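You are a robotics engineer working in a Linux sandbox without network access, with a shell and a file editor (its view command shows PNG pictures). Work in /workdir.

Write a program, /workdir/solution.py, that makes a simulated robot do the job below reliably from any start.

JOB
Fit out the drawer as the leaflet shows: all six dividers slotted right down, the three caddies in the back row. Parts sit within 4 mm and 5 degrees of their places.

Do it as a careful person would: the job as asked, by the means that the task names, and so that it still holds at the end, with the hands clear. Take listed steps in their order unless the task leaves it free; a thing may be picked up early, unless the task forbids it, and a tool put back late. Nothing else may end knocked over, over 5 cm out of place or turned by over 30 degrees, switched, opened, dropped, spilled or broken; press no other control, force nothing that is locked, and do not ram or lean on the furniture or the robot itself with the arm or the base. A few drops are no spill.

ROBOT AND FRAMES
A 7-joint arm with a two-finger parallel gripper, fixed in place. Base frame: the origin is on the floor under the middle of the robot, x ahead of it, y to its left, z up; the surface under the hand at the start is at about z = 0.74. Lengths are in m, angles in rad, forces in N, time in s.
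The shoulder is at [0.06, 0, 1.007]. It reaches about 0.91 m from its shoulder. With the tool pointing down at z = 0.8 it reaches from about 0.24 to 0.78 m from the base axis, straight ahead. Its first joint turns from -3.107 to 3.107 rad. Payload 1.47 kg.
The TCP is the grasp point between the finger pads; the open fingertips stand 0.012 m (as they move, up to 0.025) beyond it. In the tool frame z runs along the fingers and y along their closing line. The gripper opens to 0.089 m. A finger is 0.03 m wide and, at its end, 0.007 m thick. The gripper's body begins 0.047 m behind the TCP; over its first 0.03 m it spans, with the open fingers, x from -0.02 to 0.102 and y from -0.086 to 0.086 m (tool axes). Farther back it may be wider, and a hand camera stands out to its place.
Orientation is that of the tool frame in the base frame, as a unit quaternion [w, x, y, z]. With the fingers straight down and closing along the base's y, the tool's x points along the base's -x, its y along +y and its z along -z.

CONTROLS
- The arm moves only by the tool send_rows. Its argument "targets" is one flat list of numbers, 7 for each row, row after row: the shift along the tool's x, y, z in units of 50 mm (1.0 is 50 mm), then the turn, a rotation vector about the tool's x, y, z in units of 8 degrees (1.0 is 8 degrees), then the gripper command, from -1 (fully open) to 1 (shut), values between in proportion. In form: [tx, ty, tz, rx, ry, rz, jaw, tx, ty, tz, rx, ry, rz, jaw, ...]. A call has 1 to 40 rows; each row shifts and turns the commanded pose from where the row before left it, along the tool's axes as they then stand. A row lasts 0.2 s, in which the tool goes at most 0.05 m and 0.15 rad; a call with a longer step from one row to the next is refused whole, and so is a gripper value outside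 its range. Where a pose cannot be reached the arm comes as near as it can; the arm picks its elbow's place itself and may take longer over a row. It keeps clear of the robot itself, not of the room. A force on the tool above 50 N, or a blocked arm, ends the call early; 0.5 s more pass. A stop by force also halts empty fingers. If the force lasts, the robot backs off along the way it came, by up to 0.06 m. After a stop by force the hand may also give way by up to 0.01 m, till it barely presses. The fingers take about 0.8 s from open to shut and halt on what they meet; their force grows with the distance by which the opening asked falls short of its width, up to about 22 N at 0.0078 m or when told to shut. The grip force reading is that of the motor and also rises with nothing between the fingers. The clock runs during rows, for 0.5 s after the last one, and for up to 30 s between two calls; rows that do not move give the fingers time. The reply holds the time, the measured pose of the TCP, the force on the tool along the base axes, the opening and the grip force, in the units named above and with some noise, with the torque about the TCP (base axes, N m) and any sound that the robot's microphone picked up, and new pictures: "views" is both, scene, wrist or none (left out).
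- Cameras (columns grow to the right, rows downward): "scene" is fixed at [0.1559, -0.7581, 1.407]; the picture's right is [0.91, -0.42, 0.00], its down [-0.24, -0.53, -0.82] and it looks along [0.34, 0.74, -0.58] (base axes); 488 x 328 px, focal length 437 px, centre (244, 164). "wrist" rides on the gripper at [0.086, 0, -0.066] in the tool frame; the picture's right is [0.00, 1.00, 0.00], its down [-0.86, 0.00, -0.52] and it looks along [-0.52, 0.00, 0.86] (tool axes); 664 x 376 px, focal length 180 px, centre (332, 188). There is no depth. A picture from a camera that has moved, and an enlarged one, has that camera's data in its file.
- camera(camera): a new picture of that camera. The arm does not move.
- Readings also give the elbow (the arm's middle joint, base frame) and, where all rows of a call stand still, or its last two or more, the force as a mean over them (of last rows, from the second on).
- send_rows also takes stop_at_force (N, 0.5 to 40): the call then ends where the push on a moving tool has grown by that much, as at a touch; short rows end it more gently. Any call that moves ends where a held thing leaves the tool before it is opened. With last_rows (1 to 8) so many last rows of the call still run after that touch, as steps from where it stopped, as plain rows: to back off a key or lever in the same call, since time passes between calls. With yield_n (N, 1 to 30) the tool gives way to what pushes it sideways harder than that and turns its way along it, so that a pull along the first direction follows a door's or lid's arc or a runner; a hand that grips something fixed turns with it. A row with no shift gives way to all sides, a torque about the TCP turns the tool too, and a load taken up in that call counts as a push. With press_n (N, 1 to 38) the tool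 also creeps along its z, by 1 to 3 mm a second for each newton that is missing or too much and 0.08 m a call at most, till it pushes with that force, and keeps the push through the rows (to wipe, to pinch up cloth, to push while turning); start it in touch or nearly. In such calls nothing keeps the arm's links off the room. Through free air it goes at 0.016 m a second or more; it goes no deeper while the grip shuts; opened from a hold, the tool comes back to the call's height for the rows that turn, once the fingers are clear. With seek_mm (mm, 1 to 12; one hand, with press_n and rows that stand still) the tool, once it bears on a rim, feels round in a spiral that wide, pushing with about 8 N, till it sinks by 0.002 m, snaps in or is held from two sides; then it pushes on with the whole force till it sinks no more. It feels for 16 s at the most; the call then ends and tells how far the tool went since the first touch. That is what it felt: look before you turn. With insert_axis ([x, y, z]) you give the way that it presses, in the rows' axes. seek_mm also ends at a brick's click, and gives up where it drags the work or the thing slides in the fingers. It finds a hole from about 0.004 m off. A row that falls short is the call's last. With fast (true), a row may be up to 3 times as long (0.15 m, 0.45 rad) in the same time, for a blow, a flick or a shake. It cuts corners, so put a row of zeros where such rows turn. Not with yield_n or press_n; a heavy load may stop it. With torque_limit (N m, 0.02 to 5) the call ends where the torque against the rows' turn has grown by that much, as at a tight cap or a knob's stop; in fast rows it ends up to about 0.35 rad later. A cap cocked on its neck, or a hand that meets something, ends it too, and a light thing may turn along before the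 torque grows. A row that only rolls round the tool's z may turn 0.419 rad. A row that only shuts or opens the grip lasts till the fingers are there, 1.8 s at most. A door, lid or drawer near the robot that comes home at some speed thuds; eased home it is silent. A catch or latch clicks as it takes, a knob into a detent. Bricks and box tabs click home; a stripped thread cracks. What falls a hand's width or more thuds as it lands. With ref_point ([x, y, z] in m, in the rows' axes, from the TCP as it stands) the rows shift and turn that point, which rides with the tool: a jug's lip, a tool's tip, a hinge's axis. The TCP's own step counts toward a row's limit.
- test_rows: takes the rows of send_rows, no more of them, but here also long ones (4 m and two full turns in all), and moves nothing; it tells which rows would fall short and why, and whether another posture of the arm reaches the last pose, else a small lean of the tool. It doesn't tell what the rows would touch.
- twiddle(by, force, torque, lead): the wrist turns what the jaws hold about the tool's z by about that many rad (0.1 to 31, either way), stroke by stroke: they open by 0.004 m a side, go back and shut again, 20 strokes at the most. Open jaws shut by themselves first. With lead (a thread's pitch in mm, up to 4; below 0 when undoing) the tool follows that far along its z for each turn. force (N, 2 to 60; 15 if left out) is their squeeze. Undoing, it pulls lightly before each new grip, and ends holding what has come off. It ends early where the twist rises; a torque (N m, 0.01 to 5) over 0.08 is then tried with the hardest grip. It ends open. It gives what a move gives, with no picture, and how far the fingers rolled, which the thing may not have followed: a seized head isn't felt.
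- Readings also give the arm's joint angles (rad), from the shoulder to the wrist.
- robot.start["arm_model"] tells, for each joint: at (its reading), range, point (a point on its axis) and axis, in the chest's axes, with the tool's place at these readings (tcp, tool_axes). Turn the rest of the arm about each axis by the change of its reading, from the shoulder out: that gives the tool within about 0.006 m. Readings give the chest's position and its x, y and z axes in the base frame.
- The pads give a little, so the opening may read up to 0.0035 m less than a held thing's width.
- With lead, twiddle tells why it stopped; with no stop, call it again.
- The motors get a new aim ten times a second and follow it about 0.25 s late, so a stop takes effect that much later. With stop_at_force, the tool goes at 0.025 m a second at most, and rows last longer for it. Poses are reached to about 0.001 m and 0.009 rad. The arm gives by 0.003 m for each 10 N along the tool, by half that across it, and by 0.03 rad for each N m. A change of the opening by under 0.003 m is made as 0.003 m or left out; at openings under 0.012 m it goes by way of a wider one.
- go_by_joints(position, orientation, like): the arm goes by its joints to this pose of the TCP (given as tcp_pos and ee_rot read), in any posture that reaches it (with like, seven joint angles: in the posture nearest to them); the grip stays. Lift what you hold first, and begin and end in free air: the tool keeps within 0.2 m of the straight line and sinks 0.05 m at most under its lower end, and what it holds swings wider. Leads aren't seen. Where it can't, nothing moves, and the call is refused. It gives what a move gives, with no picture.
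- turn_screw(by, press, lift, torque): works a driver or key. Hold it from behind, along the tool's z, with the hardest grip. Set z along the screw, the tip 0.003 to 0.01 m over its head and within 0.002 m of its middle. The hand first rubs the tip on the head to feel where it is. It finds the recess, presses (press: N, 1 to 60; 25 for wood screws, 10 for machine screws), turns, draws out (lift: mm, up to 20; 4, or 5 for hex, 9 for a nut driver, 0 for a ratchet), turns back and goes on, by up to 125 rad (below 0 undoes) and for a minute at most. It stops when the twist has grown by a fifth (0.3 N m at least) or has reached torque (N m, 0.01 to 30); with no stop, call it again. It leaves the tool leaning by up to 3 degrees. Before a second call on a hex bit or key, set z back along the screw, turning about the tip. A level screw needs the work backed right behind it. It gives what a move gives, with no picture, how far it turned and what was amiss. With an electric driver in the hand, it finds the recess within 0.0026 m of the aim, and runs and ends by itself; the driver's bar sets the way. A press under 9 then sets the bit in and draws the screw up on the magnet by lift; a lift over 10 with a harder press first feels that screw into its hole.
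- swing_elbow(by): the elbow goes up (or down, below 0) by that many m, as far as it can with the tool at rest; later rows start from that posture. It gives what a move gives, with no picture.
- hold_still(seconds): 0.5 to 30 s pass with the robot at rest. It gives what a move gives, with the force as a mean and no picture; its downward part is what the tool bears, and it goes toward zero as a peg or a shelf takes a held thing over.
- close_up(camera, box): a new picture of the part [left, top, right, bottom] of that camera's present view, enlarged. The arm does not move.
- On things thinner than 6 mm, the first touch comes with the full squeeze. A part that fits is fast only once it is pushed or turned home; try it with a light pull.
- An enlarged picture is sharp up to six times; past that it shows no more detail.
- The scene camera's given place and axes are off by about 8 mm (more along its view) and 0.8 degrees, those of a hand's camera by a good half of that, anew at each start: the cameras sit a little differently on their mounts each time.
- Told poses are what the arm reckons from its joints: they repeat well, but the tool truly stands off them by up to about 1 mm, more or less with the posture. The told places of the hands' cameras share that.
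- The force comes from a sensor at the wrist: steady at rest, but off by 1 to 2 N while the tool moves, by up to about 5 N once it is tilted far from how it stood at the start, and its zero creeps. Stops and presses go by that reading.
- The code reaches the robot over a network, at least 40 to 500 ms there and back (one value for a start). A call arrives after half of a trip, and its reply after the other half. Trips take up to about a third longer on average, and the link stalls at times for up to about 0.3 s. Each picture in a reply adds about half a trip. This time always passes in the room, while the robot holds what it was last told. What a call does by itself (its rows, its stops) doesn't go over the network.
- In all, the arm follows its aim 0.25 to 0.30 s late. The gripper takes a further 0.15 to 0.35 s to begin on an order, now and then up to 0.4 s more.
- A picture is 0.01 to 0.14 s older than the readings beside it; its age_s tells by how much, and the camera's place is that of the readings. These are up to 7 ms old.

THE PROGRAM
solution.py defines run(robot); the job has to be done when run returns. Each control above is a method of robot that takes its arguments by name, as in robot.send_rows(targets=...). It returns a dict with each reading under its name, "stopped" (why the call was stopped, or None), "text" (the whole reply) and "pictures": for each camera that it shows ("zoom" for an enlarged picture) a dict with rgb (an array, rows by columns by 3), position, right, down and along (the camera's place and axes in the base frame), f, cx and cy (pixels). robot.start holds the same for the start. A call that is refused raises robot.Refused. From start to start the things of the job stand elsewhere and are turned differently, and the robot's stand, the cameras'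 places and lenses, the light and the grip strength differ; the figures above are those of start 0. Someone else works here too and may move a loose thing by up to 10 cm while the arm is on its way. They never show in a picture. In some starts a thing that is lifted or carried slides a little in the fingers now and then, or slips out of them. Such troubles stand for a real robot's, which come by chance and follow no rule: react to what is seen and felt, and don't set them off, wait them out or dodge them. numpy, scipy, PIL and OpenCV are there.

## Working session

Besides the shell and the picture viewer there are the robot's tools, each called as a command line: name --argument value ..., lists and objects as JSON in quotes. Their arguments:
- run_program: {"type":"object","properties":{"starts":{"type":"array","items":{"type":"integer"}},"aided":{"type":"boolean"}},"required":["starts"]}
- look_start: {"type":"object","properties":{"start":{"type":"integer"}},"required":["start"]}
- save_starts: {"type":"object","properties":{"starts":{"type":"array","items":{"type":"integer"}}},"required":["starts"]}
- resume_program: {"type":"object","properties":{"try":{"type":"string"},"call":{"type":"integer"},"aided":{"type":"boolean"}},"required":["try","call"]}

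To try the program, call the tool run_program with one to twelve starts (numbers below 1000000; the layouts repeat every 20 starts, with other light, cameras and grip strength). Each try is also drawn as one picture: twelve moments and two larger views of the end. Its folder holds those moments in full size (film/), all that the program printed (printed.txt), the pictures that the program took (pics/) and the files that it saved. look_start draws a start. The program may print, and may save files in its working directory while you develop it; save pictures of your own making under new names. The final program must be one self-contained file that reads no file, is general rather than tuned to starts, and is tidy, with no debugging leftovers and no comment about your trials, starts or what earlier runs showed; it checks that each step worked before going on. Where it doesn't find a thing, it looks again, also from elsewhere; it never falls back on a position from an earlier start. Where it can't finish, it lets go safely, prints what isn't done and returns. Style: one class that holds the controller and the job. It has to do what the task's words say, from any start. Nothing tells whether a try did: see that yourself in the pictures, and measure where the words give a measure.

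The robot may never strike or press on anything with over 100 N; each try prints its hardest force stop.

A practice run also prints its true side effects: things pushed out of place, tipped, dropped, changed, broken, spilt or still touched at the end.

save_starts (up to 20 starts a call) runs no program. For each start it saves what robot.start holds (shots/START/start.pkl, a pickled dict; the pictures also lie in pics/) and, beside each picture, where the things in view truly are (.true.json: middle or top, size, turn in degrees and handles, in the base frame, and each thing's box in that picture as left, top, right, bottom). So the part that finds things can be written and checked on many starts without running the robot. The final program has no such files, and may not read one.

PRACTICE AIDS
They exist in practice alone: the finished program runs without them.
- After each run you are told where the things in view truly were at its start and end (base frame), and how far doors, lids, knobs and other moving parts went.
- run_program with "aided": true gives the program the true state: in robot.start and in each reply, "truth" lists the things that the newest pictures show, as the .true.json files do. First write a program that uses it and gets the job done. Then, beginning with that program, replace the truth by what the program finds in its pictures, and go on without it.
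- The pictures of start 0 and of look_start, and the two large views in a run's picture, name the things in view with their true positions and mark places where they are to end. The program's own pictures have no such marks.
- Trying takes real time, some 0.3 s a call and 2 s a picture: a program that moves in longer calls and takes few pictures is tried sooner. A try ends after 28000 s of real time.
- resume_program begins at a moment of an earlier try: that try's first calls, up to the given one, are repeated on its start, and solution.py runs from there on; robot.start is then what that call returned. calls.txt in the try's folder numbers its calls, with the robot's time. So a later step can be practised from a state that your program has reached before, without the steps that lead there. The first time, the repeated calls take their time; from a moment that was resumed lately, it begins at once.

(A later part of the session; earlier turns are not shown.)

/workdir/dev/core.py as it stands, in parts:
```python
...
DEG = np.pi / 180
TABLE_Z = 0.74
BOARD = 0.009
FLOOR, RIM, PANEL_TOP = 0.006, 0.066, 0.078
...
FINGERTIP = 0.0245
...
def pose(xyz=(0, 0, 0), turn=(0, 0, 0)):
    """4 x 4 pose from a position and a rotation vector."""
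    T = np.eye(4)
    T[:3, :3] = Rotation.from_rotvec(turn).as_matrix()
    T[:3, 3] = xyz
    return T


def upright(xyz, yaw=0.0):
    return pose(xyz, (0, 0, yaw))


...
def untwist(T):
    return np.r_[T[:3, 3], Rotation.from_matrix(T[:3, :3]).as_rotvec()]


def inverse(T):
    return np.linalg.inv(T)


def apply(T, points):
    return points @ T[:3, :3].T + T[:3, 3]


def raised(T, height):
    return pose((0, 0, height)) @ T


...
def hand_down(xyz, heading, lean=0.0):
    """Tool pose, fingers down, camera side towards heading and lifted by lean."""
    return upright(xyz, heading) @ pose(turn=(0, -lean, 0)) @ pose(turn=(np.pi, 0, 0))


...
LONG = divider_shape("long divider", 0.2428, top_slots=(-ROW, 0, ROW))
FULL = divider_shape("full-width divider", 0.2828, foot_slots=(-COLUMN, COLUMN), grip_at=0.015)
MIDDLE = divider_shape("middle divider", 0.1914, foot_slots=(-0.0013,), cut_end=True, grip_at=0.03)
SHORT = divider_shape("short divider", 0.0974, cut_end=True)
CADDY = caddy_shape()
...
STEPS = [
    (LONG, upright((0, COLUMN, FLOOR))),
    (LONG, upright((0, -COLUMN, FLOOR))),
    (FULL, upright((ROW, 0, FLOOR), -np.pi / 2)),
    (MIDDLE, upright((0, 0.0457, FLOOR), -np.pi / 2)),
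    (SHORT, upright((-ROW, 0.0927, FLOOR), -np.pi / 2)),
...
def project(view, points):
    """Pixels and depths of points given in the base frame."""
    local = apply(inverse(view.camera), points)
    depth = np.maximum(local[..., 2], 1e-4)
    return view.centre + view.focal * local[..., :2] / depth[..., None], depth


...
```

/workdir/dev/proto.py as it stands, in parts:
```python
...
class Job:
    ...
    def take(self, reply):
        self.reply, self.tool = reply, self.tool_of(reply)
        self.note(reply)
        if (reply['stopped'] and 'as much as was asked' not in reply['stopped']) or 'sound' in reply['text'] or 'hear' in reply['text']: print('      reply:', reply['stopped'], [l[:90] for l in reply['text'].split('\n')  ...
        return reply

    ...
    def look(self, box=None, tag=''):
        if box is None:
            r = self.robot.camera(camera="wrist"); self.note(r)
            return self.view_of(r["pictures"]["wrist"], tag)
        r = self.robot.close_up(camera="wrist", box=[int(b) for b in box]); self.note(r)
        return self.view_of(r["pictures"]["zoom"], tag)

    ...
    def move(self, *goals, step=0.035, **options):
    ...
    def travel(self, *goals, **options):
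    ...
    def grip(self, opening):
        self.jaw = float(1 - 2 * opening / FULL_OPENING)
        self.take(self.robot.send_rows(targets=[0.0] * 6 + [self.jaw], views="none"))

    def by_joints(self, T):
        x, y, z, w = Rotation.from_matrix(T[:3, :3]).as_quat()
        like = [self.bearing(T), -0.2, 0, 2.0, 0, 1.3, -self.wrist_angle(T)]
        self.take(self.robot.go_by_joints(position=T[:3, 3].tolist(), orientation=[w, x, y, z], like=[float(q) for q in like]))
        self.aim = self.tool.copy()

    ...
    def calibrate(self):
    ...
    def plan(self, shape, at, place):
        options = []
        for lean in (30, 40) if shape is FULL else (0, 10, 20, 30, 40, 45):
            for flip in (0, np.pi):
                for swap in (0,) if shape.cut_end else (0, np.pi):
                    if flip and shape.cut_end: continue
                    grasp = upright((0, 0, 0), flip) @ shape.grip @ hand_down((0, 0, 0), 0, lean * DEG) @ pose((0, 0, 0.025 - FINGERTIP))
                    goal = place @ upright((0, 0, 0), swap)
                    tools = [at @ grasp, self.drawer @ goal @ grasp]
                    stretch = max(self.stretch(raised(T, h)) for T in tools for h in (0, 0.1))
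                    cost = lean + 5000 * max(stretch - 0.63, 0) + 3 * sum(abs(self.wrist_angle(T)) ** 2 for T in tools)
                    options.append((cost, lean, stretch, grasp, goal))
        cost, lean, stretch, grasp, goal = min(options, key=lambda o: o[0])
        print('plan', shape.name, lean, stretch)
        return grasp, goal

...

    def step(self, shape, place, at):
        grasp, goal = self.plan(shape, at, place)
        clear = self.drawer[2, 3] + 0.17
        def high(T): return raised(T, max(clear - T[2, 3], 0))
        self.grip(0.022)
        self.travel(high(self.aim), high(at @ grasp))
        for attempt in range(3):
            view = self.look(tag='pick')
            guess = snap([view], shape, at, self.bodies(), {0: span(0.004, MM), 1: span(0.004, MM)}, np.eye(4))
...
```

```bash
cd /workdir; for s in 12 13 15; do echo == $s; tac runs/013_start$s/full.txt | sed '/^plan/q' | tac | cut -c1-135 | sed 's/  */ /g' | head -18; done; for s in 1 9 14; do echo == $s; tac runs/013_start$s/full.txt | sed '/^plan/q' | tac | cut -c1-150 | sed 's/  */ /g' | grep -vE '^(joint|elbow|chest|ee_rot|wrist|grasp)'; done
```

```text
== 12
plan caddy 0 0.6125918972330819
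 seen [-0.95 0.69 -0.64 0.03 0.03 -3.3 ] [0.26 0.15 0.43 0.99 1. 6.33] 0.91 178
 gripped True 0.0061 27.7 [0.1, 0.3, -0.1] [-0.07, 0.04, -0.02]
 HELD 224.1 oak caddy [-1.88 0.09 37.91] tilt 0 [0.749, 0.827]
 in hand gripped [ 2.27 -0.17 -0.44 -0.09 -0.06 -1.27] err [0.14 0.09 0.19 0.97 0.99 4.33] support 0.75 92 tool y -0.16
 in hand lifted [ 2.31 -0.19 -0.31 0. -0.03 -1.85] err [0.13 0.08 0.19 0.96 0.99 3.54] support 0.77 94 tool y -0.19
 in hand hover [-0.54 0.1 -0.61 0.08 -0.14 -0.17] err [0.13 0.08 0.16 0.97 0.99 2.81] support 0.98 119 tool y 0.10
 drawer [ 0.34 0.22 -0.44 0.15 0.09 -0.89] 0.96 367
 above A [ 0.42 -0.13 2.49] B [ 0.42 -0.15 2.57] F [0. 0. 0.] T [0. 0. 0.]
 first A [ 0.78 -0.19 -3.21] B [ 0.78 -0.21 -3.13] F [1.13 0.7 2.1 ] T [-0.14 0. -0. ]
 in hand hover [-0.54 0.12 -0.61 0.06 -0.14 0.04] err [0.12 0.08 0.16 0.97 0.99 2.81] support 0.98 120 tool y 0.12
 drawer [-0.19 -0.18 -0.35 0.14 0.04 1.01] 0.94 363
 above A [0.06 0.17 3.29] B [0.06 0.09 3.37] F [0. 0. 0.] T [0. 0. 0.]
 first A [ 0.07 0.18 -2.81] B [ 0.07 0.1 -2.73] F [0.92 0.49 2.4 ] T [-0.04 -0.07 0.01]
 in hand hover [-0.54 0.1 -0.61 0.05 -0.14 -0.08] err [0.12 0.08 0.16 0.97 0.99 2.81] support 0.97 118 tool y 0.10
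 drawer [ 0.16 0.11 -0.46 0.16 0.18 -0.87] 0.96 368
 above A [-0.16 -0.2 3.09] B [-0.16 -0.23 2.95] F [0. 0. 0.] T [0. 0. 0.]
 first A [ 0.04 -0.41 -2.88] B [ 0.04 -0.44 -3.09] F [1.55 0.14 2.9 ] T [ 0.01 0.05 -0.02]
== 13
plan caddy 0 0.46440753681431696
 seen [-0.36 0.02 -0.59 -0.03 0.02 1.07] [0.24 0.15 0.41 0.99 1. 6.32] 0.91 178
 gripped True 0.006 27.0 [-0.1, -0.3, -0.2] [0.0, 0.01, 0.0]
 HELD 281.1 oak caddy [ 0.75 -0.45 37.5 ] tilt 0 [0.749, 0.827]
 in hand gripped [ 0.24 -0.08 -0.58 -0.02 -0.14 -1.48] err [0.14 0.08 0.16 0.95 0.99 2.93] support 0.98 125 tool y -0.08
 in hand lifted [ 0.82 -0.13 -0.44 0.11 -0.01 -6.62] err [0.13 0.07 0.15 0.95 0.98 3.58] support 0.90 115 tool y -0.12
 in hand hover [-0.33 0.06 -0.25 -0.16 -0.08 4.43] err [0.11 0.07 0.13 0.95 0.98 2.68] support 0.98 126 tool y 0.06
 drawer [ 0.09 0.22 -0.37 0.09 0.04 0.28] 0.98 555
 above A [-0.61 0.34 2.57] B [-0.61 0.26 2.45] F [0. 0. 0.] T [0. 0. 0.]
 first A [-0.06 0.3 -2.78] B [-0.06 0.22 -2.8 ] F [ 1.1 -0.3 3. ] T [ 0.08 -0.03 -0.02]
 in hand hover [-0.32 0.08 -0.25 -0.06 -0.07 4.2 ] err [0.11 0.07 0.13 0.95 0.98 2.67] support 0.99 127 tool y 0.08
 drawer [-0.2 -0.02 -0.48 0.13 0.15 0.06] 0.96 547
 above A [-0.51 0.42 2.87] B [-0.51 0.35 2.75] F [0. 0. 0.] T [0. 0. 0.]
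 first A [-0.05 0.43 -3.08] B [-0.05 0.35 -3.1 ] F [0.2 0.2 0.5] T [ 0.03 -0.05 -0.02]
 level A [ 0.05 0.33 -3.08] B [ 0.05 0.25 -3.1 ] F [-0.1 -0.1 0.8] T [ 0.03 -0.08 -0.03]
 down A [ 0.15 0.54 -3.38] B [ 0.15 0.35 -3.4 ] F [0.4 0.4 0.6] T [ 0.04 -0.06 -0.03]
 down A [ 0.42 0.16 -3.54] B [ 0.42 0.41 -3.23] F [0.5 0.3 0.7] T [ 0.03 -0.09 -0.03]
TROUBLE stuck
== 15
plan caddy 0 0.5856801693524175
 seen [-0.33 -0.24 -0.56 -0.02 0.04 -0.74] [0.22 0.14 0.39 0.99 1. 5.88] 0.92 178
 gripped True 0.006 27.2 [0.2, -0.2, -0.1] [0.02, 0.05, 0.0]
 HELD 249.6 oak caddy [-0.57 0.13 37.4 ] tilt 0 [0.749, 0.827]
 in hand gripped [ 0.67 0.11 -0.49 0.11 -0.18 -0.14] err [0.11 0.07 0.12 0.93 0.99 2.56] support 0.98 123 tool y 0.11
 in hand lifted [ 0.69 0.12 -0.48 0.18 -0.19 0.25] err [0.11 0.07 0.13 0.93 0.98 2.62] support 0.99 124 tool y 0.12
 in hand hover [-0.04 0.11 -0.02 0.07 -0.04 -0.37] err [0.1 0.07 0.12 0.93 0.98 2.31] support 0.96 120 tool y 0.11
 drawer [-0.27 -0.57 -0.22 -0.01 -0.03 3.6 ] 0.97 511
 above A [-0.6 0.37 3.27] B [-0.6 0.64 3.04] F [0. 0. 0.] T [0. 0. 0.]
 first A [ 0.34 0.05 -3.73] B [ 0.34 0.07 -3.55] F [ 0.85 -0. 2.4 ] T [ 0.04 0. -0.04]
 in hand hover [-0.05 0.14 -0.02 0.18 -0.06 -1.13] err [0.1 0.07 0.12 0.94 0.98 2.31] support 0.95 119 tool y 0.14
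 drawer [-0.05 -0.16 0.02 0.02 -0.22 -0.12] 0.97 538
 above A [-0.2 -0.21 2.99] B [-0.2 -0.03 3.13] F [0. 0. 0.] T [0. 0. 0.]
 first A [ 0.27 0.17 -3.68] B [ 0.27 -0.04 -3.81] F [0.64 0.35 2.3 ] T [-0.06 -0.05 0.02]
 in hand hover [-0.05 0.1 -0.02 0.01 -0.08 0.17] err [0.09 0.07 0.12 0.93 0.98 2.28] support 0.95 119 tool y 0.10
 drawer [-0.11 0.14 -0.01 -0.04 -0.02 -0.23] 0.98 547
 above A [0.15 0.38 3.45] B [0.15 0.57 3.47] F [0. 0. 0.] T [0. 0. 0.]
 first A [ 0.01 0.67 -3.65] B [ 0.01 0.86 -3.63] F [ 0.71 -0.14 1.6 ] T [ 0.01 0.01 -0.01]
== 1
plan full-width divider 30 0.5172828578112872
 seen [-0.62 -0.2 0.04 0.18 -0. -1.13] [0.87 0.14 0.5 0.98 1. 1.69] 1.00 204
 gripped True 0.006 27.7 [0.3, -0.1, 0.5] [0.05, 0.04, 0.05]
 HELD 99.8 full-width divider [-26.26 -0.03 15.21] tilt 0 [0.749, 0.805]
 in hand gripped [-0.05 -0.36 -0.05 0.02 0.04 1.49] err [0.33 0.15 0.29 1. 1. 1.74] support 1.00 53 tool y 0.36
 reply: stopped in row 3: the held thing left the tool; the commanded pose is now the measured one ['time: 103.3', 'force: [0.2, -0.4, 0.4]', 'op
 MISS [ 0. 0. 0. -0. -0. -0.] time: 103.3
tcp_pos: [0.3336, 0.4647, 0.903]
force: [0.2, -0.4, 0.4]
opening: 0.0
stopped in row 3: the held thing left the tool; the commanded pose is now the measured one
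TROUBLE move
== 9
plan short divider 0 0.3669219922399179
 seen [ 0.16 -0.16 0.02 0.05 0. -3.79] [0.55 0.17 0.49 0.99 1. 5.23] 0.97 90
 gripped True 0.0061 27.2 [0.5, -0.6, -0.2] [-0.07, 0.06, 0.04]
 HELD 191.0 short divider [ 0.45 0.1 26.5 ] tilt 0 [0.749, 0.805]
 in hand gripped [-0.1 0.22 0.02 -0.04 0. -1.01] err [0.24 0.18 0.29 0.97 1. 4.55] support 1.00 40 tool y -0.22
 in hand lifted [-0.07 0.22 0.04 -0.05 -0.01 -1.95] err [0.24 0.18 0.29 0.97 1. 4.45] support 1.00 40 tool y -0.22
 SLID 198.8 short divider [ 0.64 0.22 30.41] tilt 1 [0.859, 0.916]
 EVENT carried 198.8 [-0.13 -0.23 -4.9 ] (array([ 0.64, 0.22, 30.41]), 1) 0.0061 27.8 [0.1, 0.2, -0.6]
 in hand slid [-0.04 -0.05 -0.03 0.03 0.01 1.62] err [0.83 0.24 0.3 0.96 1. 5.45] support 0.88 35 tool y 0.05
 truth 203.1 short divider [0.373, -0.268, 0.794] -1.0 7
 reply: None ['time: 203.1', 'force: [0.3, 0.6, 0.1]', 'opening: 0.0', 'heard: thud']
 truth 203.9 short divider [0.373, -0.262, 0.784] 0.0 18
 reply: stopped in row 1: the held thing left the tool; the commanded pose is now the measured one ['time: 203.9', 'force: [0.4, 0.4, 0.1]', 'ope
 MISS [-0. 0. 0. -0. 0. -0.] time: 203.9
tcp_pos: [0.3743, -0.2686, 0.9208]
force: [0.4, 0.4, 0.1]
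opening: 0.0
stopped in row 1: the held thing left the tool; the commanded pose is now the measured one
TROUBLE move
== 14
plan short divider 0 0.5662669861325078
 seen [ 0.89 -0.57 0.03 -0.05 0.01 1.25] [0.6 0.19 0.49 0.99 1. 5.78] 0.95 87
 gripped True 0.0061 21.7 [0.3, 0.1, 0.9] [0.02, -0.02, -0.01]
 HELD 289.0 short divider [ 1.54 -0.97 26.51] tilt 0 [0.749, 0.805]
 in hand gripped [-0.38 -0.76 0.01 0.09 -0.01 -7.7 ] err [0.26 0.19 0.3 0.95 1. 4.97] support 0.93 51 tool y 0.77
 in hand lifted [-0.42 -0.78 0.03 0.22 -0. -4.73] err [0.26 0.19 0.3 0.95 1. 5.04] support 0.96 53 tool y 0.79
 truth 296.5 short divider [0.624, 0.177, 0.782] 45.0 48
 reply: stopped in row 5: the held thing left the tool; the commanded pose is now the measured one ['time: 296.5', 'force: [-0.4, 0.4, 0.4]', 'op
 MISS [ 0. 0. 0. -0. -0. -0.] time: 296.5
tcp_pos: [0.613, 0.1472, 0.9085]
force: [-0.4, 0.4, 0.4]
opening: 0.0
heard: thud
stopped in row 5: the held thing left the tool; the commanded pose is now the measured one
TROUBLE move
```

```bash
cd /workdir; python - <<'E'
s=open('dev/proto.py').read()
s=s[:s.index('    def step(self')]
s=s.replace("pose((0, 0, 0.025 - FINGERTIP))","pose((0, 0, 0.037 - FINGERTIP))")
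s+='''
    def find(self, shape, near):
        c = [t for t in self.reply['truth'] if t['name'].endswith(shape.name)]
        return min(c, key=lambda t: np.linalg.norm(np.array(t['centre']) - near)) if c else None

    def watch(self, tag):
        t = self.find(self.shape, self.tool[:3, 3])
        loc = apply(inverse(self.tool), np.array(t['centre'])) * 1000
        if self.ref is None: self.ref = loc
        lost = self.reply['opening'] < 0.003
        if np.abs(loc - self.ref).max() > 2.5 or lost:
            self.say(self.shape.name[:6], tag, 't=%.1f' % (self.reply['time'] - self.t0), 'LOST' if lost else 'slid', np.round(loc - self.ref), 'tilt', t['tilt'], 'foot %.0f' % (t['foot_top_z'][0] * 1000 - 749), 'F', self.reply['grasp_force'])
            self.ref = loc
        return lost

    def say(self, *a):
        print(*a, file=self.out)

    def trip(self, shape, place, at):
        grasp, goal = self.plan(shape, at, place)
        clear = self.drawer[2, 3] + 0.17
        def high(T): return raised(T, max(clear - T[2, 3], 0))
        self.grip(0.018)
        self.travel(high(self.aim), high(at @ grasp))
        r = self.robot.camera(camera='wrist'); self.reply = dict(self.reply, truth=r['truth'])
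        t = self.find(shape, at[:3, 3] + (0, 0, 0.03))
        if t is None or np.linalg.norm(t['centre'][:2] - at[:2, 3]) > 0.004 or t['tilt'] > 2:
            self.say('MOVED', shape.name, t, at[:3, 3]); return
        at[:2, 3] = t['centre'][:2]
        self.travel(raised(at @ grasp, 0.045))
        if not self.move(at @ grasp, stop_at_force=6): self.say('touch at', shape.name, (self.tool[2, 3] - (at @ grasp)[2, 3]) * 1000, self.reply['force'])
        self.grip(0)
        self.shape, self.ref, self.t0 = shape, None, self.reply['time']
        self.watch('grip')
        start = self.aim.copy()
        over = self.drawer @ raised(goal, 0.085) @ grasp
        for tag, T, step in (('lift1', raised(start, 0.02), 0.01), ('lift2', raised(start, 0.095), 0.035), ('carry', over, 0.035), ('lower', raised(over, -0.01), 0.005), ('hold', raised(over, -0.01), 0.005)):
            self.move(T, step=step)
            if tag == 'hold': self.take(self.robot.hold_still(seconds=4))
            if self.watch(tag):
                self.take(self.robot.hold_still(seconds=1.5))
                t = self.find(shape, self.tool[:3, 3])
                self.say('   ended', np.round(apply(inverse(self.drawer), np.array(t['centre'])) * 1000), 'yaw', t['yaw'], 'tilt', t['tilt'], t['foot_top_z'])
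                self.travel(raised(self.aim, 0.05))
                return
        self.move(raised(over, 0.03), raised(start, 0.115))
        if self.watch('back'): return
        self.move(raised(start, 0.04))
        self.move(start, stop_at_force=4)
        self.grip(0.018)
        self.travel(raised(self.aim, 0.06))

    def run(self):
        T = {t['name']: t for t in self.robot.start['truth']}
        if 'full-width divider' in T:
            f = T['full-width divider']
            self.drawer = upright((*f['centre'][:2], TABLE_Z + BOARD), f['yaw'] * DEG) @ pose((0.012, -0.187, 0))
        else:
            f = T['grooved drawer']
            self.drawer = upright((*f['centre'][:2], TABLE_Z + BOARD), f['yaw'] * DEG + np.pi / 2) @ pose((0.0175, 0, 0))
        self.note = lambda r: None
        self.by_joints(self.drawer @ hand_down((0, 0, 0.25), 0))
        kit = [(-0.012, 0.227), (-0.012, 0.267), (-0.012, 0.187), (-0.012, -0.19), (-0.087, -0.225), (0.063, -0.225), (0.104, -0.284), (-0.012, -0.284), (-0.128, -0.284)]
        for (shape, place), xy in zip(STEPS, kit):
            try:
                self.trip(shape, place, self.drawer @ upright((*xy, 0), (shape is CADDY) * np.pi / 2))
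            except Trouble as t:
                self.say('trouble', t, shape.name); self.grip(0.02); self.move(raised(self.aim, 0.06))


def run(robot):
    import sys
    job = Job(robot); job.out = sys.stdout
    sys.stdout = open('full.txt', 'w')
    try: job.run()
    finally: sys.stdout = job.out
'''
open('dev/exp2.py','w').write(s)
E
cat dev/core.py dev/exp2.py > solution.py; python -c "import solution"
```

```text
(no output)
```

run_program --starts '[1,3,4,9,10,14,16,17]' --aided true

```text
start 1: the program ran to its end; ended at 284 s after 148 calls; force stops 0; side effects: none; picture: runs/014_start1/film.png
truly, at the start (base frame, m): long divider middle [0.267, 0.511, 0.777], turned 45.0 degrees; long divider middle [0.295, 0.483, 0.777], turned 45.0 degrees; full-width divider middle [0.323, 0.454, 0.777], turned 45.0 degrees; middle divider middle [0.59, 0.188, 0.777], turned 45.0 degrees; short divider middle [0.562, 0.11, 0.777], turned 45.0 degrees; short divider middle [0.668, 0.216, 0.777], turned 45.0 degrees; oak caddy middle [0.575, 0.039, 0.788], turned 45.0 degrees; oak caddy middle [0.657, 0.122, 0.788], turned 45.0 degrees; oak caddy middle [0.738, 0.204, 0.788], turned 45.0 degrees; grooved drawer middle [0.451, 0.318, 0.788], turned -45.0 degrees; parts board middle [0.467, 0.311, 0.751], turned -45.0 degrees
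truly, at the end (base frame, m): long divider middle [0.266, 0.51, 0.777], turned 45.0 degrees; long divider middle [0.295, 0.483, 0.777], turned 45.0 degrees; full-width divider middle [0.425, 0.366, 0.793], turned -5.0 degrees; middle divider middle [0.592, 0.191, 0.777], turned 45.0 degrees; short divider middle [0.562, 0.111, 0.777], turned 45.0 degrees; short divider middle [0.668, 0.217, 0.777], turned 45.0 degrees; oak caddy middle [0.574, 0.04, 0.788], turned 45.0 degrees; oak caddy middle [0.657, 0.122, 0.788], turned 45.0 degrees; oak caddy middle [0.739, 0.204, 0.788], turned 45.0 degrees; orange t-shirt middle [0.789, 0.018, 0.759], its own corners (two of the hem, then the upper outer ends) [[0.807, 0.101, 0.742], [0.828, 0.107, 0.742], [0.851, 0.009, 0.741], [0.868, 0.029, 0.742]], the middle of its top edge [0.729, -0.057, 0.761], 23% lying open; grooved drawer middle [0.451, 0.318, 0.788], turned -45.0 degrees; parts board middle [0.467, 0.311, 0.751], turned -45.0 degrees
full-w carry t=5.9 LOST [-63.  40.  52.] tilt 100 foot 6 F 22.3
   ended [-3. 53. 44.] yaw -5.0 tilt 100 [0.755, 0.832]
middle lift1 t=1.4 slid [ 2. -1. 21.] tilt 0 foot 0 F 22.5
short  lift1 t=1.3 slid [ 0. -1. 12.] tilt 0 foot 8 F 27.4

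start 3: the program ran to its end; ended at 244 s after 143 calls; force stops 0; side effects: none; picture: runs/014_start3/film.png
truly, at the start (base frame, m): long divider middle [0.161, 0.617, 0.777], turned 45.0 degrees; long divider middle [0.189, 0.589, 0.777], turned 45.0 degrees; full-width divider middle [0.217, 0.56, 0.777], turned 45.0 degrees; middle divider middle [0.484, 0.294, 0.777], turned 45.0 degrees; short divider middle [0.456, 0.216, 0.777], turned 45.0 degrees; short divider middle [0.562, 0.322, 0.777], turned 45.0 degrees; oak caddy middle [0.468, 0.145, 0.788], turned 45.0 degrees; oak caddy middle [0.55, 0.228, 0.788], turned 45.0 degrees; oak caddy middle [0.632, 0.31, 0.788], turned 45.0 degrees; grooved drawer middle [0.345, 0.424, 0.788], turned -45.0 degrees; orange t-shirt middle [0.683, 0.124, 0.759], its own corners (two of the hem, then the upper outer ends) [[0.701, 0.207, 0.742], [0.722, 0.213, 0.742], [0.744, 0.115, 0.741], [0.761, 0.135, 0.742]], the middle of its top edge [0.623, 0.049, 0.761], 23% lying open
truly, at the end (base frame, m): long divider middle [0.16, 0.616, 0.777], turned 45.0 degrees; long divider middle [0.189, 0.589, 0.777], turned 45.0 degrees; full-width divider middle [0.217, 0.561, 0.777], turned 45.0 degrees; middle divider middle [0.483, 0.294, 0.777], turned 45.0 degrees; short divider middle [0.452, 0.213, 0.777], turned 45.0 degrees; short divider middle [0.561, 0.322, 0.777], turned 45.0 degrees; oak caddy middle [0.469, 0.145, 0.788], turned 45.0 degrees; oak caddy middle [0.551, 0.228, 0.788], turned 45.0 degrees; oak caddy middle [0.646, 0.307, 0.788], turned 43.0 degrees; orange t-shirt middle [0.683, 0.124, 0.759], its own corners (two of the hem, then the upper outer ends) [[0.701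, 0.207, 0.742], [0.722, 0.213, 0.742], [0.744, 0.115, 0.741], [0.761, 0.135, 0.742]], the middle of its top edge [0.623, 0.049, 0.761], 23% lying open; grooved drawer middle [0.345, 0.424, 0.788], turned -45.0 degrees; parts board middle [0.36, 0.417, 0.751], turned -45.0 degrees
full-w hold t=12.4 slid [-3. -0. -0.] tilt 0 foot 80 F 27.5
short  lift2 t=3.1 slid [-7.  0.  8.] tilt 1 foot 85 F 1.5
short  carry t=3.8 LOST [ 3. 20. 85.] tilt 0 foot 0 F 22.9
   ended [ -91. -225.   28.] yaw 45.0 tilt 0 [0.749, 0.805]
short  lift2 t=2.4 slid [0. 0. 3.] tilt 0 foot 91 F 27.0
caddy lift2 t=2.3 LOST [11. -6. 94.] tilt 1 foot 0 F 17.0
   ended [ 112. -295.   39.] yaw 43.0 tilt 0 [0.749, 0.827]
trouble move caddy
caddy carry t=6.4 slid [-0.  2.  4.] tilt 1 foot 87 F 27.1
caddy carry t=5.7 slid [-1.  0.  7.] tilt 0 foot 84 F 27.0

start 4: the program ran to its end; ended at 298 s after 154 calls; force stops 0; side effects: none; picture: runs/014_start4/film.png
truly, at the start (base frame, m): long divider middle [0.196, 0.582, 0.777], turned 45.0 degrees; long divider middle [0.224, 0.553, 0.777], turned 45.0 degrees; full-width divider middle [0.253, 0.525, 0.777], turned 45.0 degrees; middle divider middle [0.519, 0.259, 0.777], turned 45.0 degrees; short divider middle [0.491, 0.181, 0.777], turned 45.0 degrees; short divider middle [0.597, 0.287, 0.777], turned 45.0 degrees; oak caddy middle [0.504, 0.11, 0.788], turned 45.0 degrees; oak caddy middle [0.586, 0.192, 0.788], turned 45.0 degrees; oak caddy middle [0.668, 0.274, 0.788], turned 45.0 degrees
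truly, at the end (base frame, m): long divider middle [0.196, 0.582, 0.777], turned 45.0 degrees; long divider middle [0.224, 0.553, 0.777], turned 45.0 degrees; full-width divider middle [0.253, 0.525, 0.777], turned 45.0 degrees; middle divider middle [0.52, 0.259, 0.777], turned 45.0 degrees; short divider middle [0.492, 0.181, 0.777], turned 45.0 degrees; short divider middle [0.597, 0.288, 0.777], turned 45.0 degrees; oak caddy middle [0.503, 0.11, 0.788], turned 45.0 degrees; oak caddy middle [0.586, 0.192, 0.788], turned 45.0 degrees; oak caddy middle [0.668, 0.273, 0.788], turned 45.0 degrees; orange t-shirt middle [0.718, 0.089, 0.759], its own corners (two of the hem, then the upper outer ends) [[0.736, 0.172, 0.742], [0.757, 0.178, 0.742], [0.78, 0.08, 0.741], [0.797, 0.1, 0.742]], the middle of its top edge [0.658, 0.014, 0.761], 23% lying open; grooved drawer middle [0.38, 0.388, 0.788], turned -45.0 degrees; parts board middle [0.396, 0.382, 0.751], turned -45.0 degrees
long d lift1 t=1.3 slid [ 0. -0. 21.] tilt 0 foot 0 F 21.3
long d carry t=5.2 slid [-1.  0.  4.] tilt 0 foot 87 F 21.6
long d back t=15.2 slid [0. 0. 5.] tilt 0 foot 106 F 21.4
short  back t=17.3 slid [0. 1. 4.] tilt 0 foot 110 F 21.2
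short  lift2 t=2.8 slid [ 0. -0.  5.] tilt 0 foot 90 F 21.2
caddy back t=18.8 slid [-1. -0.  8.] tilt 0 foot 108 F 21.6

start 9: the program ran to its end; ended at 280 s after 147 calls; force stops 0; side effects: none; picture: runs/014_start9/film.png
truly, at the start (base frame, m): long divider middle [0.45, 0.222, 0.777], turned 0.0 degrees; long divider middle [0.45, 0.182, 0.777], turned 0.0 degrees; full-width divider middle [0.45, 0.142, 0.777], turned 0.0 degrees; middle divider middle [0.45, -0.235, 0.777], turned 0.0 degrees; short divider middle [0.375, -0.27, 0.777], turned 0.0 degrees; short divider middle [0.525, -0.27, 0.777], turned 0.0 degrees; oak caddy middle [0.334, -0.329, 0.788], turned 0.0 degrees; oak caddy middle [0.45, -0.329, 0.788], turned 0.0 degrees; oak caddy middle [0.566, -0.329, 0.788], turned 0.0 degrees; orange t-shirt middle [0.47, -0.495, 0.759], its own corners (two of the hem, then the upper outer ends) [[0.542, -0.449, 0.742], [0.561, -0.46, 0.742], [0.508, -0.545, 0.741], [0.534, -0.543, 0.742]], the middle of its top edge [0.375, -0.506, 0.761], 23% lying open; grooved drawer middle [0.443, -0.045, 0.788], turned -90.0 degrees; parts board middle [0.45, -0.06, 0.751], turned -90.0 degrees
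truly, at the end (base frame, m): long divider middle [0.45, 0.222, 0.777], turned 0.0 degrees; long divider middle [0.45, 0.183, 0.777], turned 0.0 degrees; full-width divider middle [0.451, 0.142, 0.777], turned 0.0 degrees; middle divider middle [0.45, -0.235, 0.777], turned 0.0 degrees; short divider middle [0.376, -0.27, 0.777], turned 0.0 degrees; short divider middle [0.525, -0.27, 0.777], turned 0.0 degrees; oak caddy middle [0.334, -0.329, 0.788], turned 0.0 degrees; oak caddy middle [0.45, -0.328, 0.788], turned 0.0 degrees; oak caddy middle [0.566, -0.328, 0.788], turned 0.0 degrees; orange t-shirt middle [0.47, -0.495, 0.759], its own corners (two of the hem, then the upper outer ends) [[0.542, -0.449, 0.742], [0.561, -0.46, 0.742], [0.508, -0.545, 0.741], [0.534, -0.543, 0.742]], the middle of its top edge [0.375, -0.506, 0.761], 23% lying open; grooved drawer middle [0.443, -0.045, 0.788], turned -90.0 degrees; parts board middle [0.45, -0.06, 0.751], turned -90.0 degrees
long d lift2 t=2.8 LOST [-0. -0. 95.] tilt 0 foot 0 F 21.1
   ended [-12. 228.  28.] yaw 0.0 tilt 0 [0.749, 0.805]
full-w lift1 t=1.3 slid [-7.  0. 11.] tilt 0 foot 7 F 27.8
short  carry t=6.3 slid [ 0. -0.  6.] tilt 0 foot 85 F 27.8
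caddy carry t=6.3 slid [ 0. -0.  5.] tilt 0 foot 85 F 27.3

start 10: the program ran to its end; ended at 339 s after 154 calls; force stops 0; side effects: none; picture: runs/014_start10/film.png
truly, at the start (base frame, m): long divider middle [0.231, 0.617, 0.777], turned 45.0 degrees; long divider middle [0.26, 0.589, 0.777], turned 45.0 degrees; full-width divider middle [0.288, 0.56, 0.777], turned 45.0 degrees; middle divider middle [0.555, 0.294, 0.777], turned 45.0 degrees; short divider middle [0.526, 0.216, 0.777], turned 45.0 degrees; short divider middle [0.632, 0.322, 0.777], turned 45.0 degrees; oak caddy middle [0.539, 0.146, 0.788], turned 45.0 degrees; oak caddy middle [0.621, 0.228, 0.788], turned 45.0 degrees; oak caddy middle [0.703, 0.31, 0.788], turned 45.0 degrees; grooved drawer middle [0.416, 0.424, 0.788], turned -45.0 degrees
truly, at the end (base frame, m): long divider middle [0.229, 0.617, 0.786], turned 45.0 degrees; long divider middle [0.26, 0.588, 0.777], turned 45.0 degrees; full-width divider middle [0.288, 0.56, 0.777], turned 45.0 degrees; middle divider middle [0.554, 0.294, 0.777], turned 45.0 degrees; short divider middle [0.526, 0.216, 0.777], turned 45.0 degrees; short divider middle [0.632, 0.322, 0.777], turned 45.0 degrees; oak caddy middle [0.539, 0.145, 0.788], turned 45.0 degrees; oak caddy middle [0.621, 0.227, 0.788], turned 45.0 degrees; oak caddy middle [0.703, 0.31, 0.788], turned 45.0 degrees; orange t-shirt middle [0.754, 0.124, 0.759], its own corners (two of the hem, then the upper outer ends) [[0.771, 0.207, 0.742], [0.793, 0.213, 0.742], [0.815, 0.115, 0.741], [0.832, 0.136, 0.742]], the middle of its top edge [0.693, 0.049, 0.761], 23% lying open; grooved drawer middle [0.416, 0.424, 0.788], turned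 -45.0 degrees; parts board middle [0.431, 0.417, 0.751], turned -45.0 degrees
long d back t=17.4 slid [ 1. -1.  7.] tilt 0 foot 109 F 27.4
full-w carry t=7.2 slid [-4. -2.  0.] tilt 2 foot 83 F 27.4
middle lower t=8.8 slid [ 2. -3. -0.] tilt 0 foot 81 F 27.7
middle back t=19.3 slid [-2.  3.  5.] tilt 5 foot 103 F 27.8
short  carry t=7.2 slid [ 2. -3.  6.] tilt 0 foot 85 F 27.3
short  back t=19.3 slid [-2.  3. -0.] tilt 0 foot 109 F 27.2
short  lift2 t=3.2 slid [0. 0. 9.] tilt 1 foot 87 F 27.6
short  carry t=7.2 slid [-2. -3.  0.] tilt 1 foot 83 F 27.6
short  back t=19.5 slid [ 1.  3. -0.] tilt 1 foot 106 F 27.3
caddy carry t=7.2 slid [-2.  2.  4.] tilt 0 foot 87 F 27.1

start 14: the program ran to its end; ended at 328 s after 154 calls; force stops 0; side effects: none; picture: runs/014_start14/film.png
truly, at the start (base frame, m): long divider middle [0.267, 0.44, 0.777], turned 45.0 degrees; long divider middle [0.295, 0.412, 0.777], turned 45.0 degrees; full-width divider middle [0.323, 0.384, 0.777], turned 45.0 degrees; middle divider middle [0.59, 0.117, 0.777], turned 45.0 degrees; short divider middle [0.562, 0.039, 0.777], turned 45.0 degrees; short divider middle [0.668, 0.146, 0.777], turned 45.0 degrees; oak caddy middle [0.575, -0.031, 0.788], turned 45.0 degrees; oak caddy middle [0.657, 0.051, 0.788], turned 45.0 degrees; oak caddy middle [0.739, 0.133, 0.788], turned 45.0 degrees; grooved drawer middle [0.451, 0.247, 0.788], turned -45.0 degrees; parts board middle [0.467, 0.241, 0.751], turned -45.0 degrees
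truly, at the end (base frame, m): long divider middle [0.267, 0.44, 0.777], turned 45.0 degrees; long divider middle [0.295, 0.412, 0.777], turned 45.0 degrees; full-width divider middle [0.323, 0.384, 0.777], turned 45.0 degrees; middle divider middle [0.591, 0.118, 0.777], turned 45.0 degrees; short divider middle [0.562, 0.04, 0.777], turned 45.0 degrees; short divider middle [0.665, 0.142, 0.786], turned 46.0 degrees; oak caddy middle [0.575, -0.03, 0.788], turned 46.0 degrees; oak caddy middle [0.657, 0.051, 0.788], turned 46.0 degrees; oak caddy middle [0.74, 0.133, 0.788], turned 45.0 degrees; orange t-shirt middle [0.789, -0.053, 0.759], its own corners (two of the hem, then the upper outer ends) [[0.807, 0.03, 0.742], [0.828, 0.036, 0.742], [0.851, -0.061, 0.741], [0.868, -0.041, 0.742]], the middle of its top edge [0.729, -0.128, 0.761], 23% lying open; grooved drawer middle [0.451, 0.247, 0.788], turned -45.0 degrees; parts board middle [0.467, 0.241, 0.751], turned -45.0 degrees
full-w carry t=6.9 slid [-3.  1.  4.] tilt 4 foot 78 F 22.1
caddy carry t=7.1 slid [ 0. -1.  4.] tilt 0 foot 88 F 21.1

start 16: the program ran to its end; ended at 313 s after 154 calls; force stops 0; side effects: none; picture: runs/014_start16/film.png
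truly, at the start (base frame, m): long divider middle [0.267, 0.582, 0.777], turned 45.0 degrees; long divider middle [0.295, 0.553, 0.777], turned 45.0 degrees; full-width divider middle [0.323, 0.525, 0.777], turned 45.0 degrees; middle divider middle [0.59, 0.259, 0.777], turned 45.0 degrees; short divider middle [0.562, 0.181, 0.777], turned 45.0 degrees; short divider middle [0.668, 0.287, 0.777], turned 45.0 degrees; oak caddy middle [0.574, 0.11, 0.788], turned 45.0 degrees; oak caddy middle [0.656, 0.192, 0.788], turned 45.0 degrees; oak caddy middle [0.738, 0.274, 0.788], turned 45.0 degrees; grooved drawer middle [0.451, 0.388, 0.788], turned -45.0 degrees; parts board middle [0.467, 0.382, 0.751], turned -45.0 degrees
truly, at the end (base frame, m): long divider middle [0.267, 0.581, 0.777], turned 45.0 degrees; long divider middle [0.295, 0.553, 0.777], turned 45.0 degrees; full-width divider middle [0.324, 0.525, 0.777], turned 45.0 degrees; middle divider middle [0.589, 0.26, 0.777], turned 45.0 degrees; short divider middle [0.56, 0.177, 0.777], turned 45.0 degrees; short divider middle [0.666, 0.286, 0.777], turned 45.0 degrees; oak caddy middle [0.573, 0.109, 0.788], turned 45.0 degrees; oak caddy middle [0.656, 0.191, 0.788], turned 45.0 degrees; oak caddy middle [0.737, 0.274, 0.788], turned 45.0 degrees; orange t-shirt middle [0.789, 0.089, 0.759], its own corners (two of the hem, then the upper outer ends) [[0.807, 0.172, 0.742], [0.828, 0.178, 0.742], [0.851, 0.08, 0.741], [0.868, 0.1, 0.742]], the middle of its top edge [0.729, 0.014, 0.761], 23% lying open; grooved drawer middle [0.451, 0.388, 0.788], turned -45.0 degrees; parts board middle [0.467, 0.382, 0.751], turned -45.0 degrees
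middle carry t=6.6 slid [ 3. -1. -0.] tilt 0 foot 90 F 26.3

start 17: the program ran to its end; ended at 304 s after 154 calls; force stops 0; side effects: none; picture: runs/014_start17/film.png
truly, at the start (base frame, m): long divider middle [0.161, 0.546, 0.777], turned 45.0 degrees; long divider middle [0.189, 0.518, 0.777], turned 45.0 degrees; full-width divider middle [0.217, 0.49, 0.777], turned 45.0 degrees; middle divider middle [0.484, 0.223, 0.777], turned 45.0 degrees; short divider middle [0.456, 0.145, 0.777], turned 45.0 degrees; short divider middle [0.562, 0.252, 0.777], turned 45.0 degrees; oak caddy middle [0.468, 0.075, 0.788], turned 45.0 degrees; oak caddy middle [0.55, 0.157, 0.788], turned 45.0 degrees; oak caddy middle [0.632, 0.239, 0.788], turned 45.0 degrees; grooved drawer middle [0.345, 0.353, 0.788], turned -45.0 degrees; parts board middle [0.36, 0.347, 0.751], turned -45.0 degrees
truly, at the end (base frame, m): long divider middle [0.161, 0.546, 0.777], turned 45.0 degrees; long divider middle [0.189, 0.518, 0.777], turned 45.0 degrees; full-width divider middle [0.217, 0.49, 0.777], turned 45.0 degrees; middle divider middle [0.484, 0.223, 0.777], turned 45.0 degrees; short divider middle [0.456, 0.145, 0.777], turned 45.0 degrees; short divider middle [0.562, 0.252, 0.777], turned 45.0 degrees; oak caddy middle [0.468, 0.075, 0.788], turned 45.0 degrees; oak caddy middle [0.55, 0.157, 0.788], turned 45.0 degrees; oak caddy middle [0.632, 0.239, 0.788], turned 45.0 degrees; orange t-shirt middle [0.683, 0.053, 0.759], its own corners (two of the hem, then the upper outer ends) [[0.701, 0.136, 0.742], [0.722, 0.142, 0.742], [0.744, 0.045, 0.741], [0.761, 0.065, 0.742]], the middle of its top edge [0.623, -0.022, 0.761],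 23% lying open; grooved drawer middle [0.345, 0.353, 0.788], turned -45.0 degrees; parts board middle [0.36, 0.347, 0.751], turned -45.0 degrees
```

```bash
cd /workdir; python - <<'E'
s=open('dev/proto.py').read()
s=s[:s.index('    def step(self')]
s=s.replace("pose((0, 0, 0.025 - FINGERTIP))","pose((0, 0, 0.036 - FINGERTIP))")
s+='''
    def zoom_at(self, wide, point, k, tag):
        u = project(wide, np.array([point]))[0][0]
        w, h = 664 / k, 376 / k
        l, t = np.clip(u[0] - w / 2, 0, 664 - w), np.clip(u[1] - h / 2, 0, 376 - h)
        return self.look((l, t, l + w, t + h), tag)

    def portrait(self, shape, at):
        grasp = upright((0, 0, shape.height)) @ hand_down((0, 0, 0), 0) @ pose((0, 0, 0.036 - FINGERTIP))
        clear = self.drawer[2, 3] + 0.19
        def high(T): return raised(T, max(clear - T[2, 3], 0))
        self.grip(0.018)
        self.travel(high(self.aim), high(at @ grasp))
        self.travel(raised(at @ grasp, 0.045))
        self.move(at @ grasp, stop_at_force=6)
        self.grip(0)
        self.look(tag='grip ' + shape.name)
        stand = self.drawer @ (upright((0, 0.146, RIM)) if shape is not CADDY else upright((0, 0, FLOOR)))
        self.travel(high(self.aim), high(stand @ grasp))
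        self.look(tag='held ' + shape.name)
        self.travel(raised(stand @ grasp, 0.012))
        print(self.move(raised(stand @ grasp, -0.004), step=0.004, stop_at_force=6), untwist(inverse(stand @ grasp) @ self.tool) * 1000)
        self.grip(0.012); self.grip(0.022)
        self.travel(raised(self.aim, 0.06))
        if shape is CADDY:
            views = [stand @ hand_down((x, y, 0.12), h * DEG, l * DEG) for x, y, h, l in ((-0.06, 0, 0, 10), (-0.05, 0.08, 0, 10), (0.0, -0.06, 90, 10), (0.08, -0.05, 90, 10))]
            spots = [(0, 0, 0.05)]
        else:
            views = [stand @ hand_down((x - 0.04, -0.1, 0.07), 0, 20 * DEG) for x in ((-shape.length / 2 + 0.02, 0, shape.length / 2 - 0.02) if shape is not SHORT else (0,))]
            self.travel(raised(views[0], 0.05))
            spots = [(x, 0, 0.028) for x in (-shape.length / 2 + 0.02, 0, shape.length / 2 - 0.02)]
        for k, T in enumerate(views):
            self.travel(T)
            wide = self.look(tag='wide ' + shape.name); self.log[-1]['stand'] = stand
            self.zoom_at(wide, apply(stand, np.array(spots[k % len(spots)] if shape is not SHORT else (0, 0, 0.028))), 1.8, 'zoom ' + shape.name); self.log[-1]['stand'] = stand
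        self.travel(raised(self.aim, 0.05), raised(stand @ grasp, 0.06))
        self.move(stand @ grasp, stop_at_force=6)
        self.grip(0)
        self.travel(high(self.aim), high(at @ grasp), raised(at @ grasp, 0.02))
        self.move(raised(at @ grasp, -0.002), step=0.004, stop_at_force=5)
        self.grip(0.018)
        self.travel(raised(self.aim, 0.06))

    def run(self):
        T = {t['name']: t for t in self.robot.start['truth']}
        f = T['full-width divider']
        self.drawer = upright((*f['centre'][:2], TABLE_Z + BOARD), f['yaw'] * DEG) @ pose((0.012, -0.187, 0))
        self.note = lambda r: None
        self.calibrate()
        for shape, xy in ((LONG, (-0.012, 0.227)), (FULL, (-0.012, 0.187)), (MIDDLE, (-0.012, -0.19)), (SHORT, (0.063, -0.225)), (CADDY, (-0.012, -0.284))):
            self.portrait(shape, self.drawer @ upright((*xy, 0), (shape is CADDY) * np.pi / 2))


def run(robot):
    job = Job(robot)
    try: job.run()
    finally: pickle.dump(job.log, open('log.pkl', 'wb'))
'''
open('dev/exp3.py','w').write(s)
E
cat dev/core.py dev/exp3.py > solution.py; python -c "import solution"
```

```text
(no output)
```

run_program --starts '[8]' --aided true

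```text
start 8: the program ran to its end; ended at 210 s after 154 calls; force stops 0; side effects: none; picture: runs/015_start8/film.png
truly, at the start (base frame, m): long divider middle [0.161, 0.546, 0.777], turned 45.0 degrees; long divider middle [0.189, 0.518, 0.777], turned 45.0 degrees; full-width divider middle [0.217, 0.49, 0.777], turned 45.0 degrees; middle divider middle [0.484, 0.223, 0.777], turned 45.0 degrees; short divider middle [0.456, 0.145, 0.777], turned 45.0 degrees; short divider middle [0.562, 0.252, 0.777], turned 45.0 degrees; oak caddy middle [0.468, 0.075, 0.788], turned 45.0 degrees; oak caddy middle [0.55, 0.157, 0.788], turned 45.0 degrees; oak caddy middle [0.632, 0.239, 0.788], turned 45.0 degrees; grooved drawer middle [0.345, 0.353, 0.788], turned -45.0 degrees; parts board middle [0.36, 0.347, 0.751], turned -45.0 degrees; orange t-shirt middle [0.065, 0.671, 0.757], its own corners (two of the hem, then the upper outer ends) [[0.006, 0.553, 0.742], [-0.044, 0.547, 0.742], [-0.017, 0.691, 0.741], [-0.038, 0.673, 0.741]], the middle of its top edge [0.159, 0.735, 0.742], 25% lying open
truly, at the end (base frame, m): long divider middle [0.161, 0.546, 0.777], turned 45.0 degrees; long divider middle [0.189, 0.519, 0.777], turned 45.0 degrees; full-width divider middle [0.218, 0.491, 0.777], turned 45.0 degrees; middle divider middle [0.485, 0.224, 0.777], turned 45.0 degrees; short divider middle [0.456, 0.145, 0.777], turned 45.0 degrees; short divider middle [0.558, 0.248, 0.786], turned 44.0 degrees; oak caddy middle [0.468, 0.075, 0.788], turned 45.0 degrees; oak caddy middle [0.548, 0.155, 0.788], turned 45.0 degrees; oak caddy middle [0.632, 0.239, 0.788], turned 45.0 degrees; orange t-shirt middle [0.683, 0.053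, 0.759], its own corners (two of the hem, then the upper outer ends) [[0.701, 0.136, 0.742], [0.722, 0.142, 0.742], [0.744, 0.045, 0.741], [0.761, 0.065, 0.742]], the middle of its top edge [0.623, -0.022, 0.761], 23% lying open; parts board middle [0.36, 0.347, 0.751], turned -45.0 degrees; grooved drawer middle [0.345, 0.353, 0.788], turned -45.0 degrees; drawer leaflet middle [0.684, 0.505, 0.873], turned -47.0 degrees
cal [ 1.63 -0.98  6.27  5.06  5.8   2.32] 0.9627659574468085 724
cal [ 0.06  0.54  6.6  -3.93  9.26  2.93] 0.9566982408660352 707
cal [-2.26 -2.46  6.89  3.04  6.4   4.04] 0.9787234042553191 414
cal [-0.86 -2.24  6.47  4.85 -1.78  3.76] 0.9072305593451568 665
handeye [-1.9   0.42  6.89  4.97  3.08  7.49 -0.81 -0.77  0.   -0.56  0.81 -2.75] 0.5743557863667204
refined [-1.18  0.26  6.94  4.47  0.32 12.26 -0.87 -0.8  -0.08 -0.97  1.46 -8.13] [0.35 0.24 0.2  0.88 1.2  1.22 0.06 0.06 0.2  0.86 0.98 1.35] 0.14867350686394237
drawer [357.67 365.08 748.92  -1.49   1.   777.27]
False [ 0.17 -0.19 -0.12  0.64 -3.    2.14]
False [  0.95   0.02  -5.43   1.82 -11.16   0.29]
False [ 0.46 -0.05 -0.52 -0.88  0.7  -0.46]
False [-0.24  0.8  -0.02  1.73 -0.39 -0.46]
False [ 0.22  0.36 -0.38  0.97  1.46 -2.31]
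```

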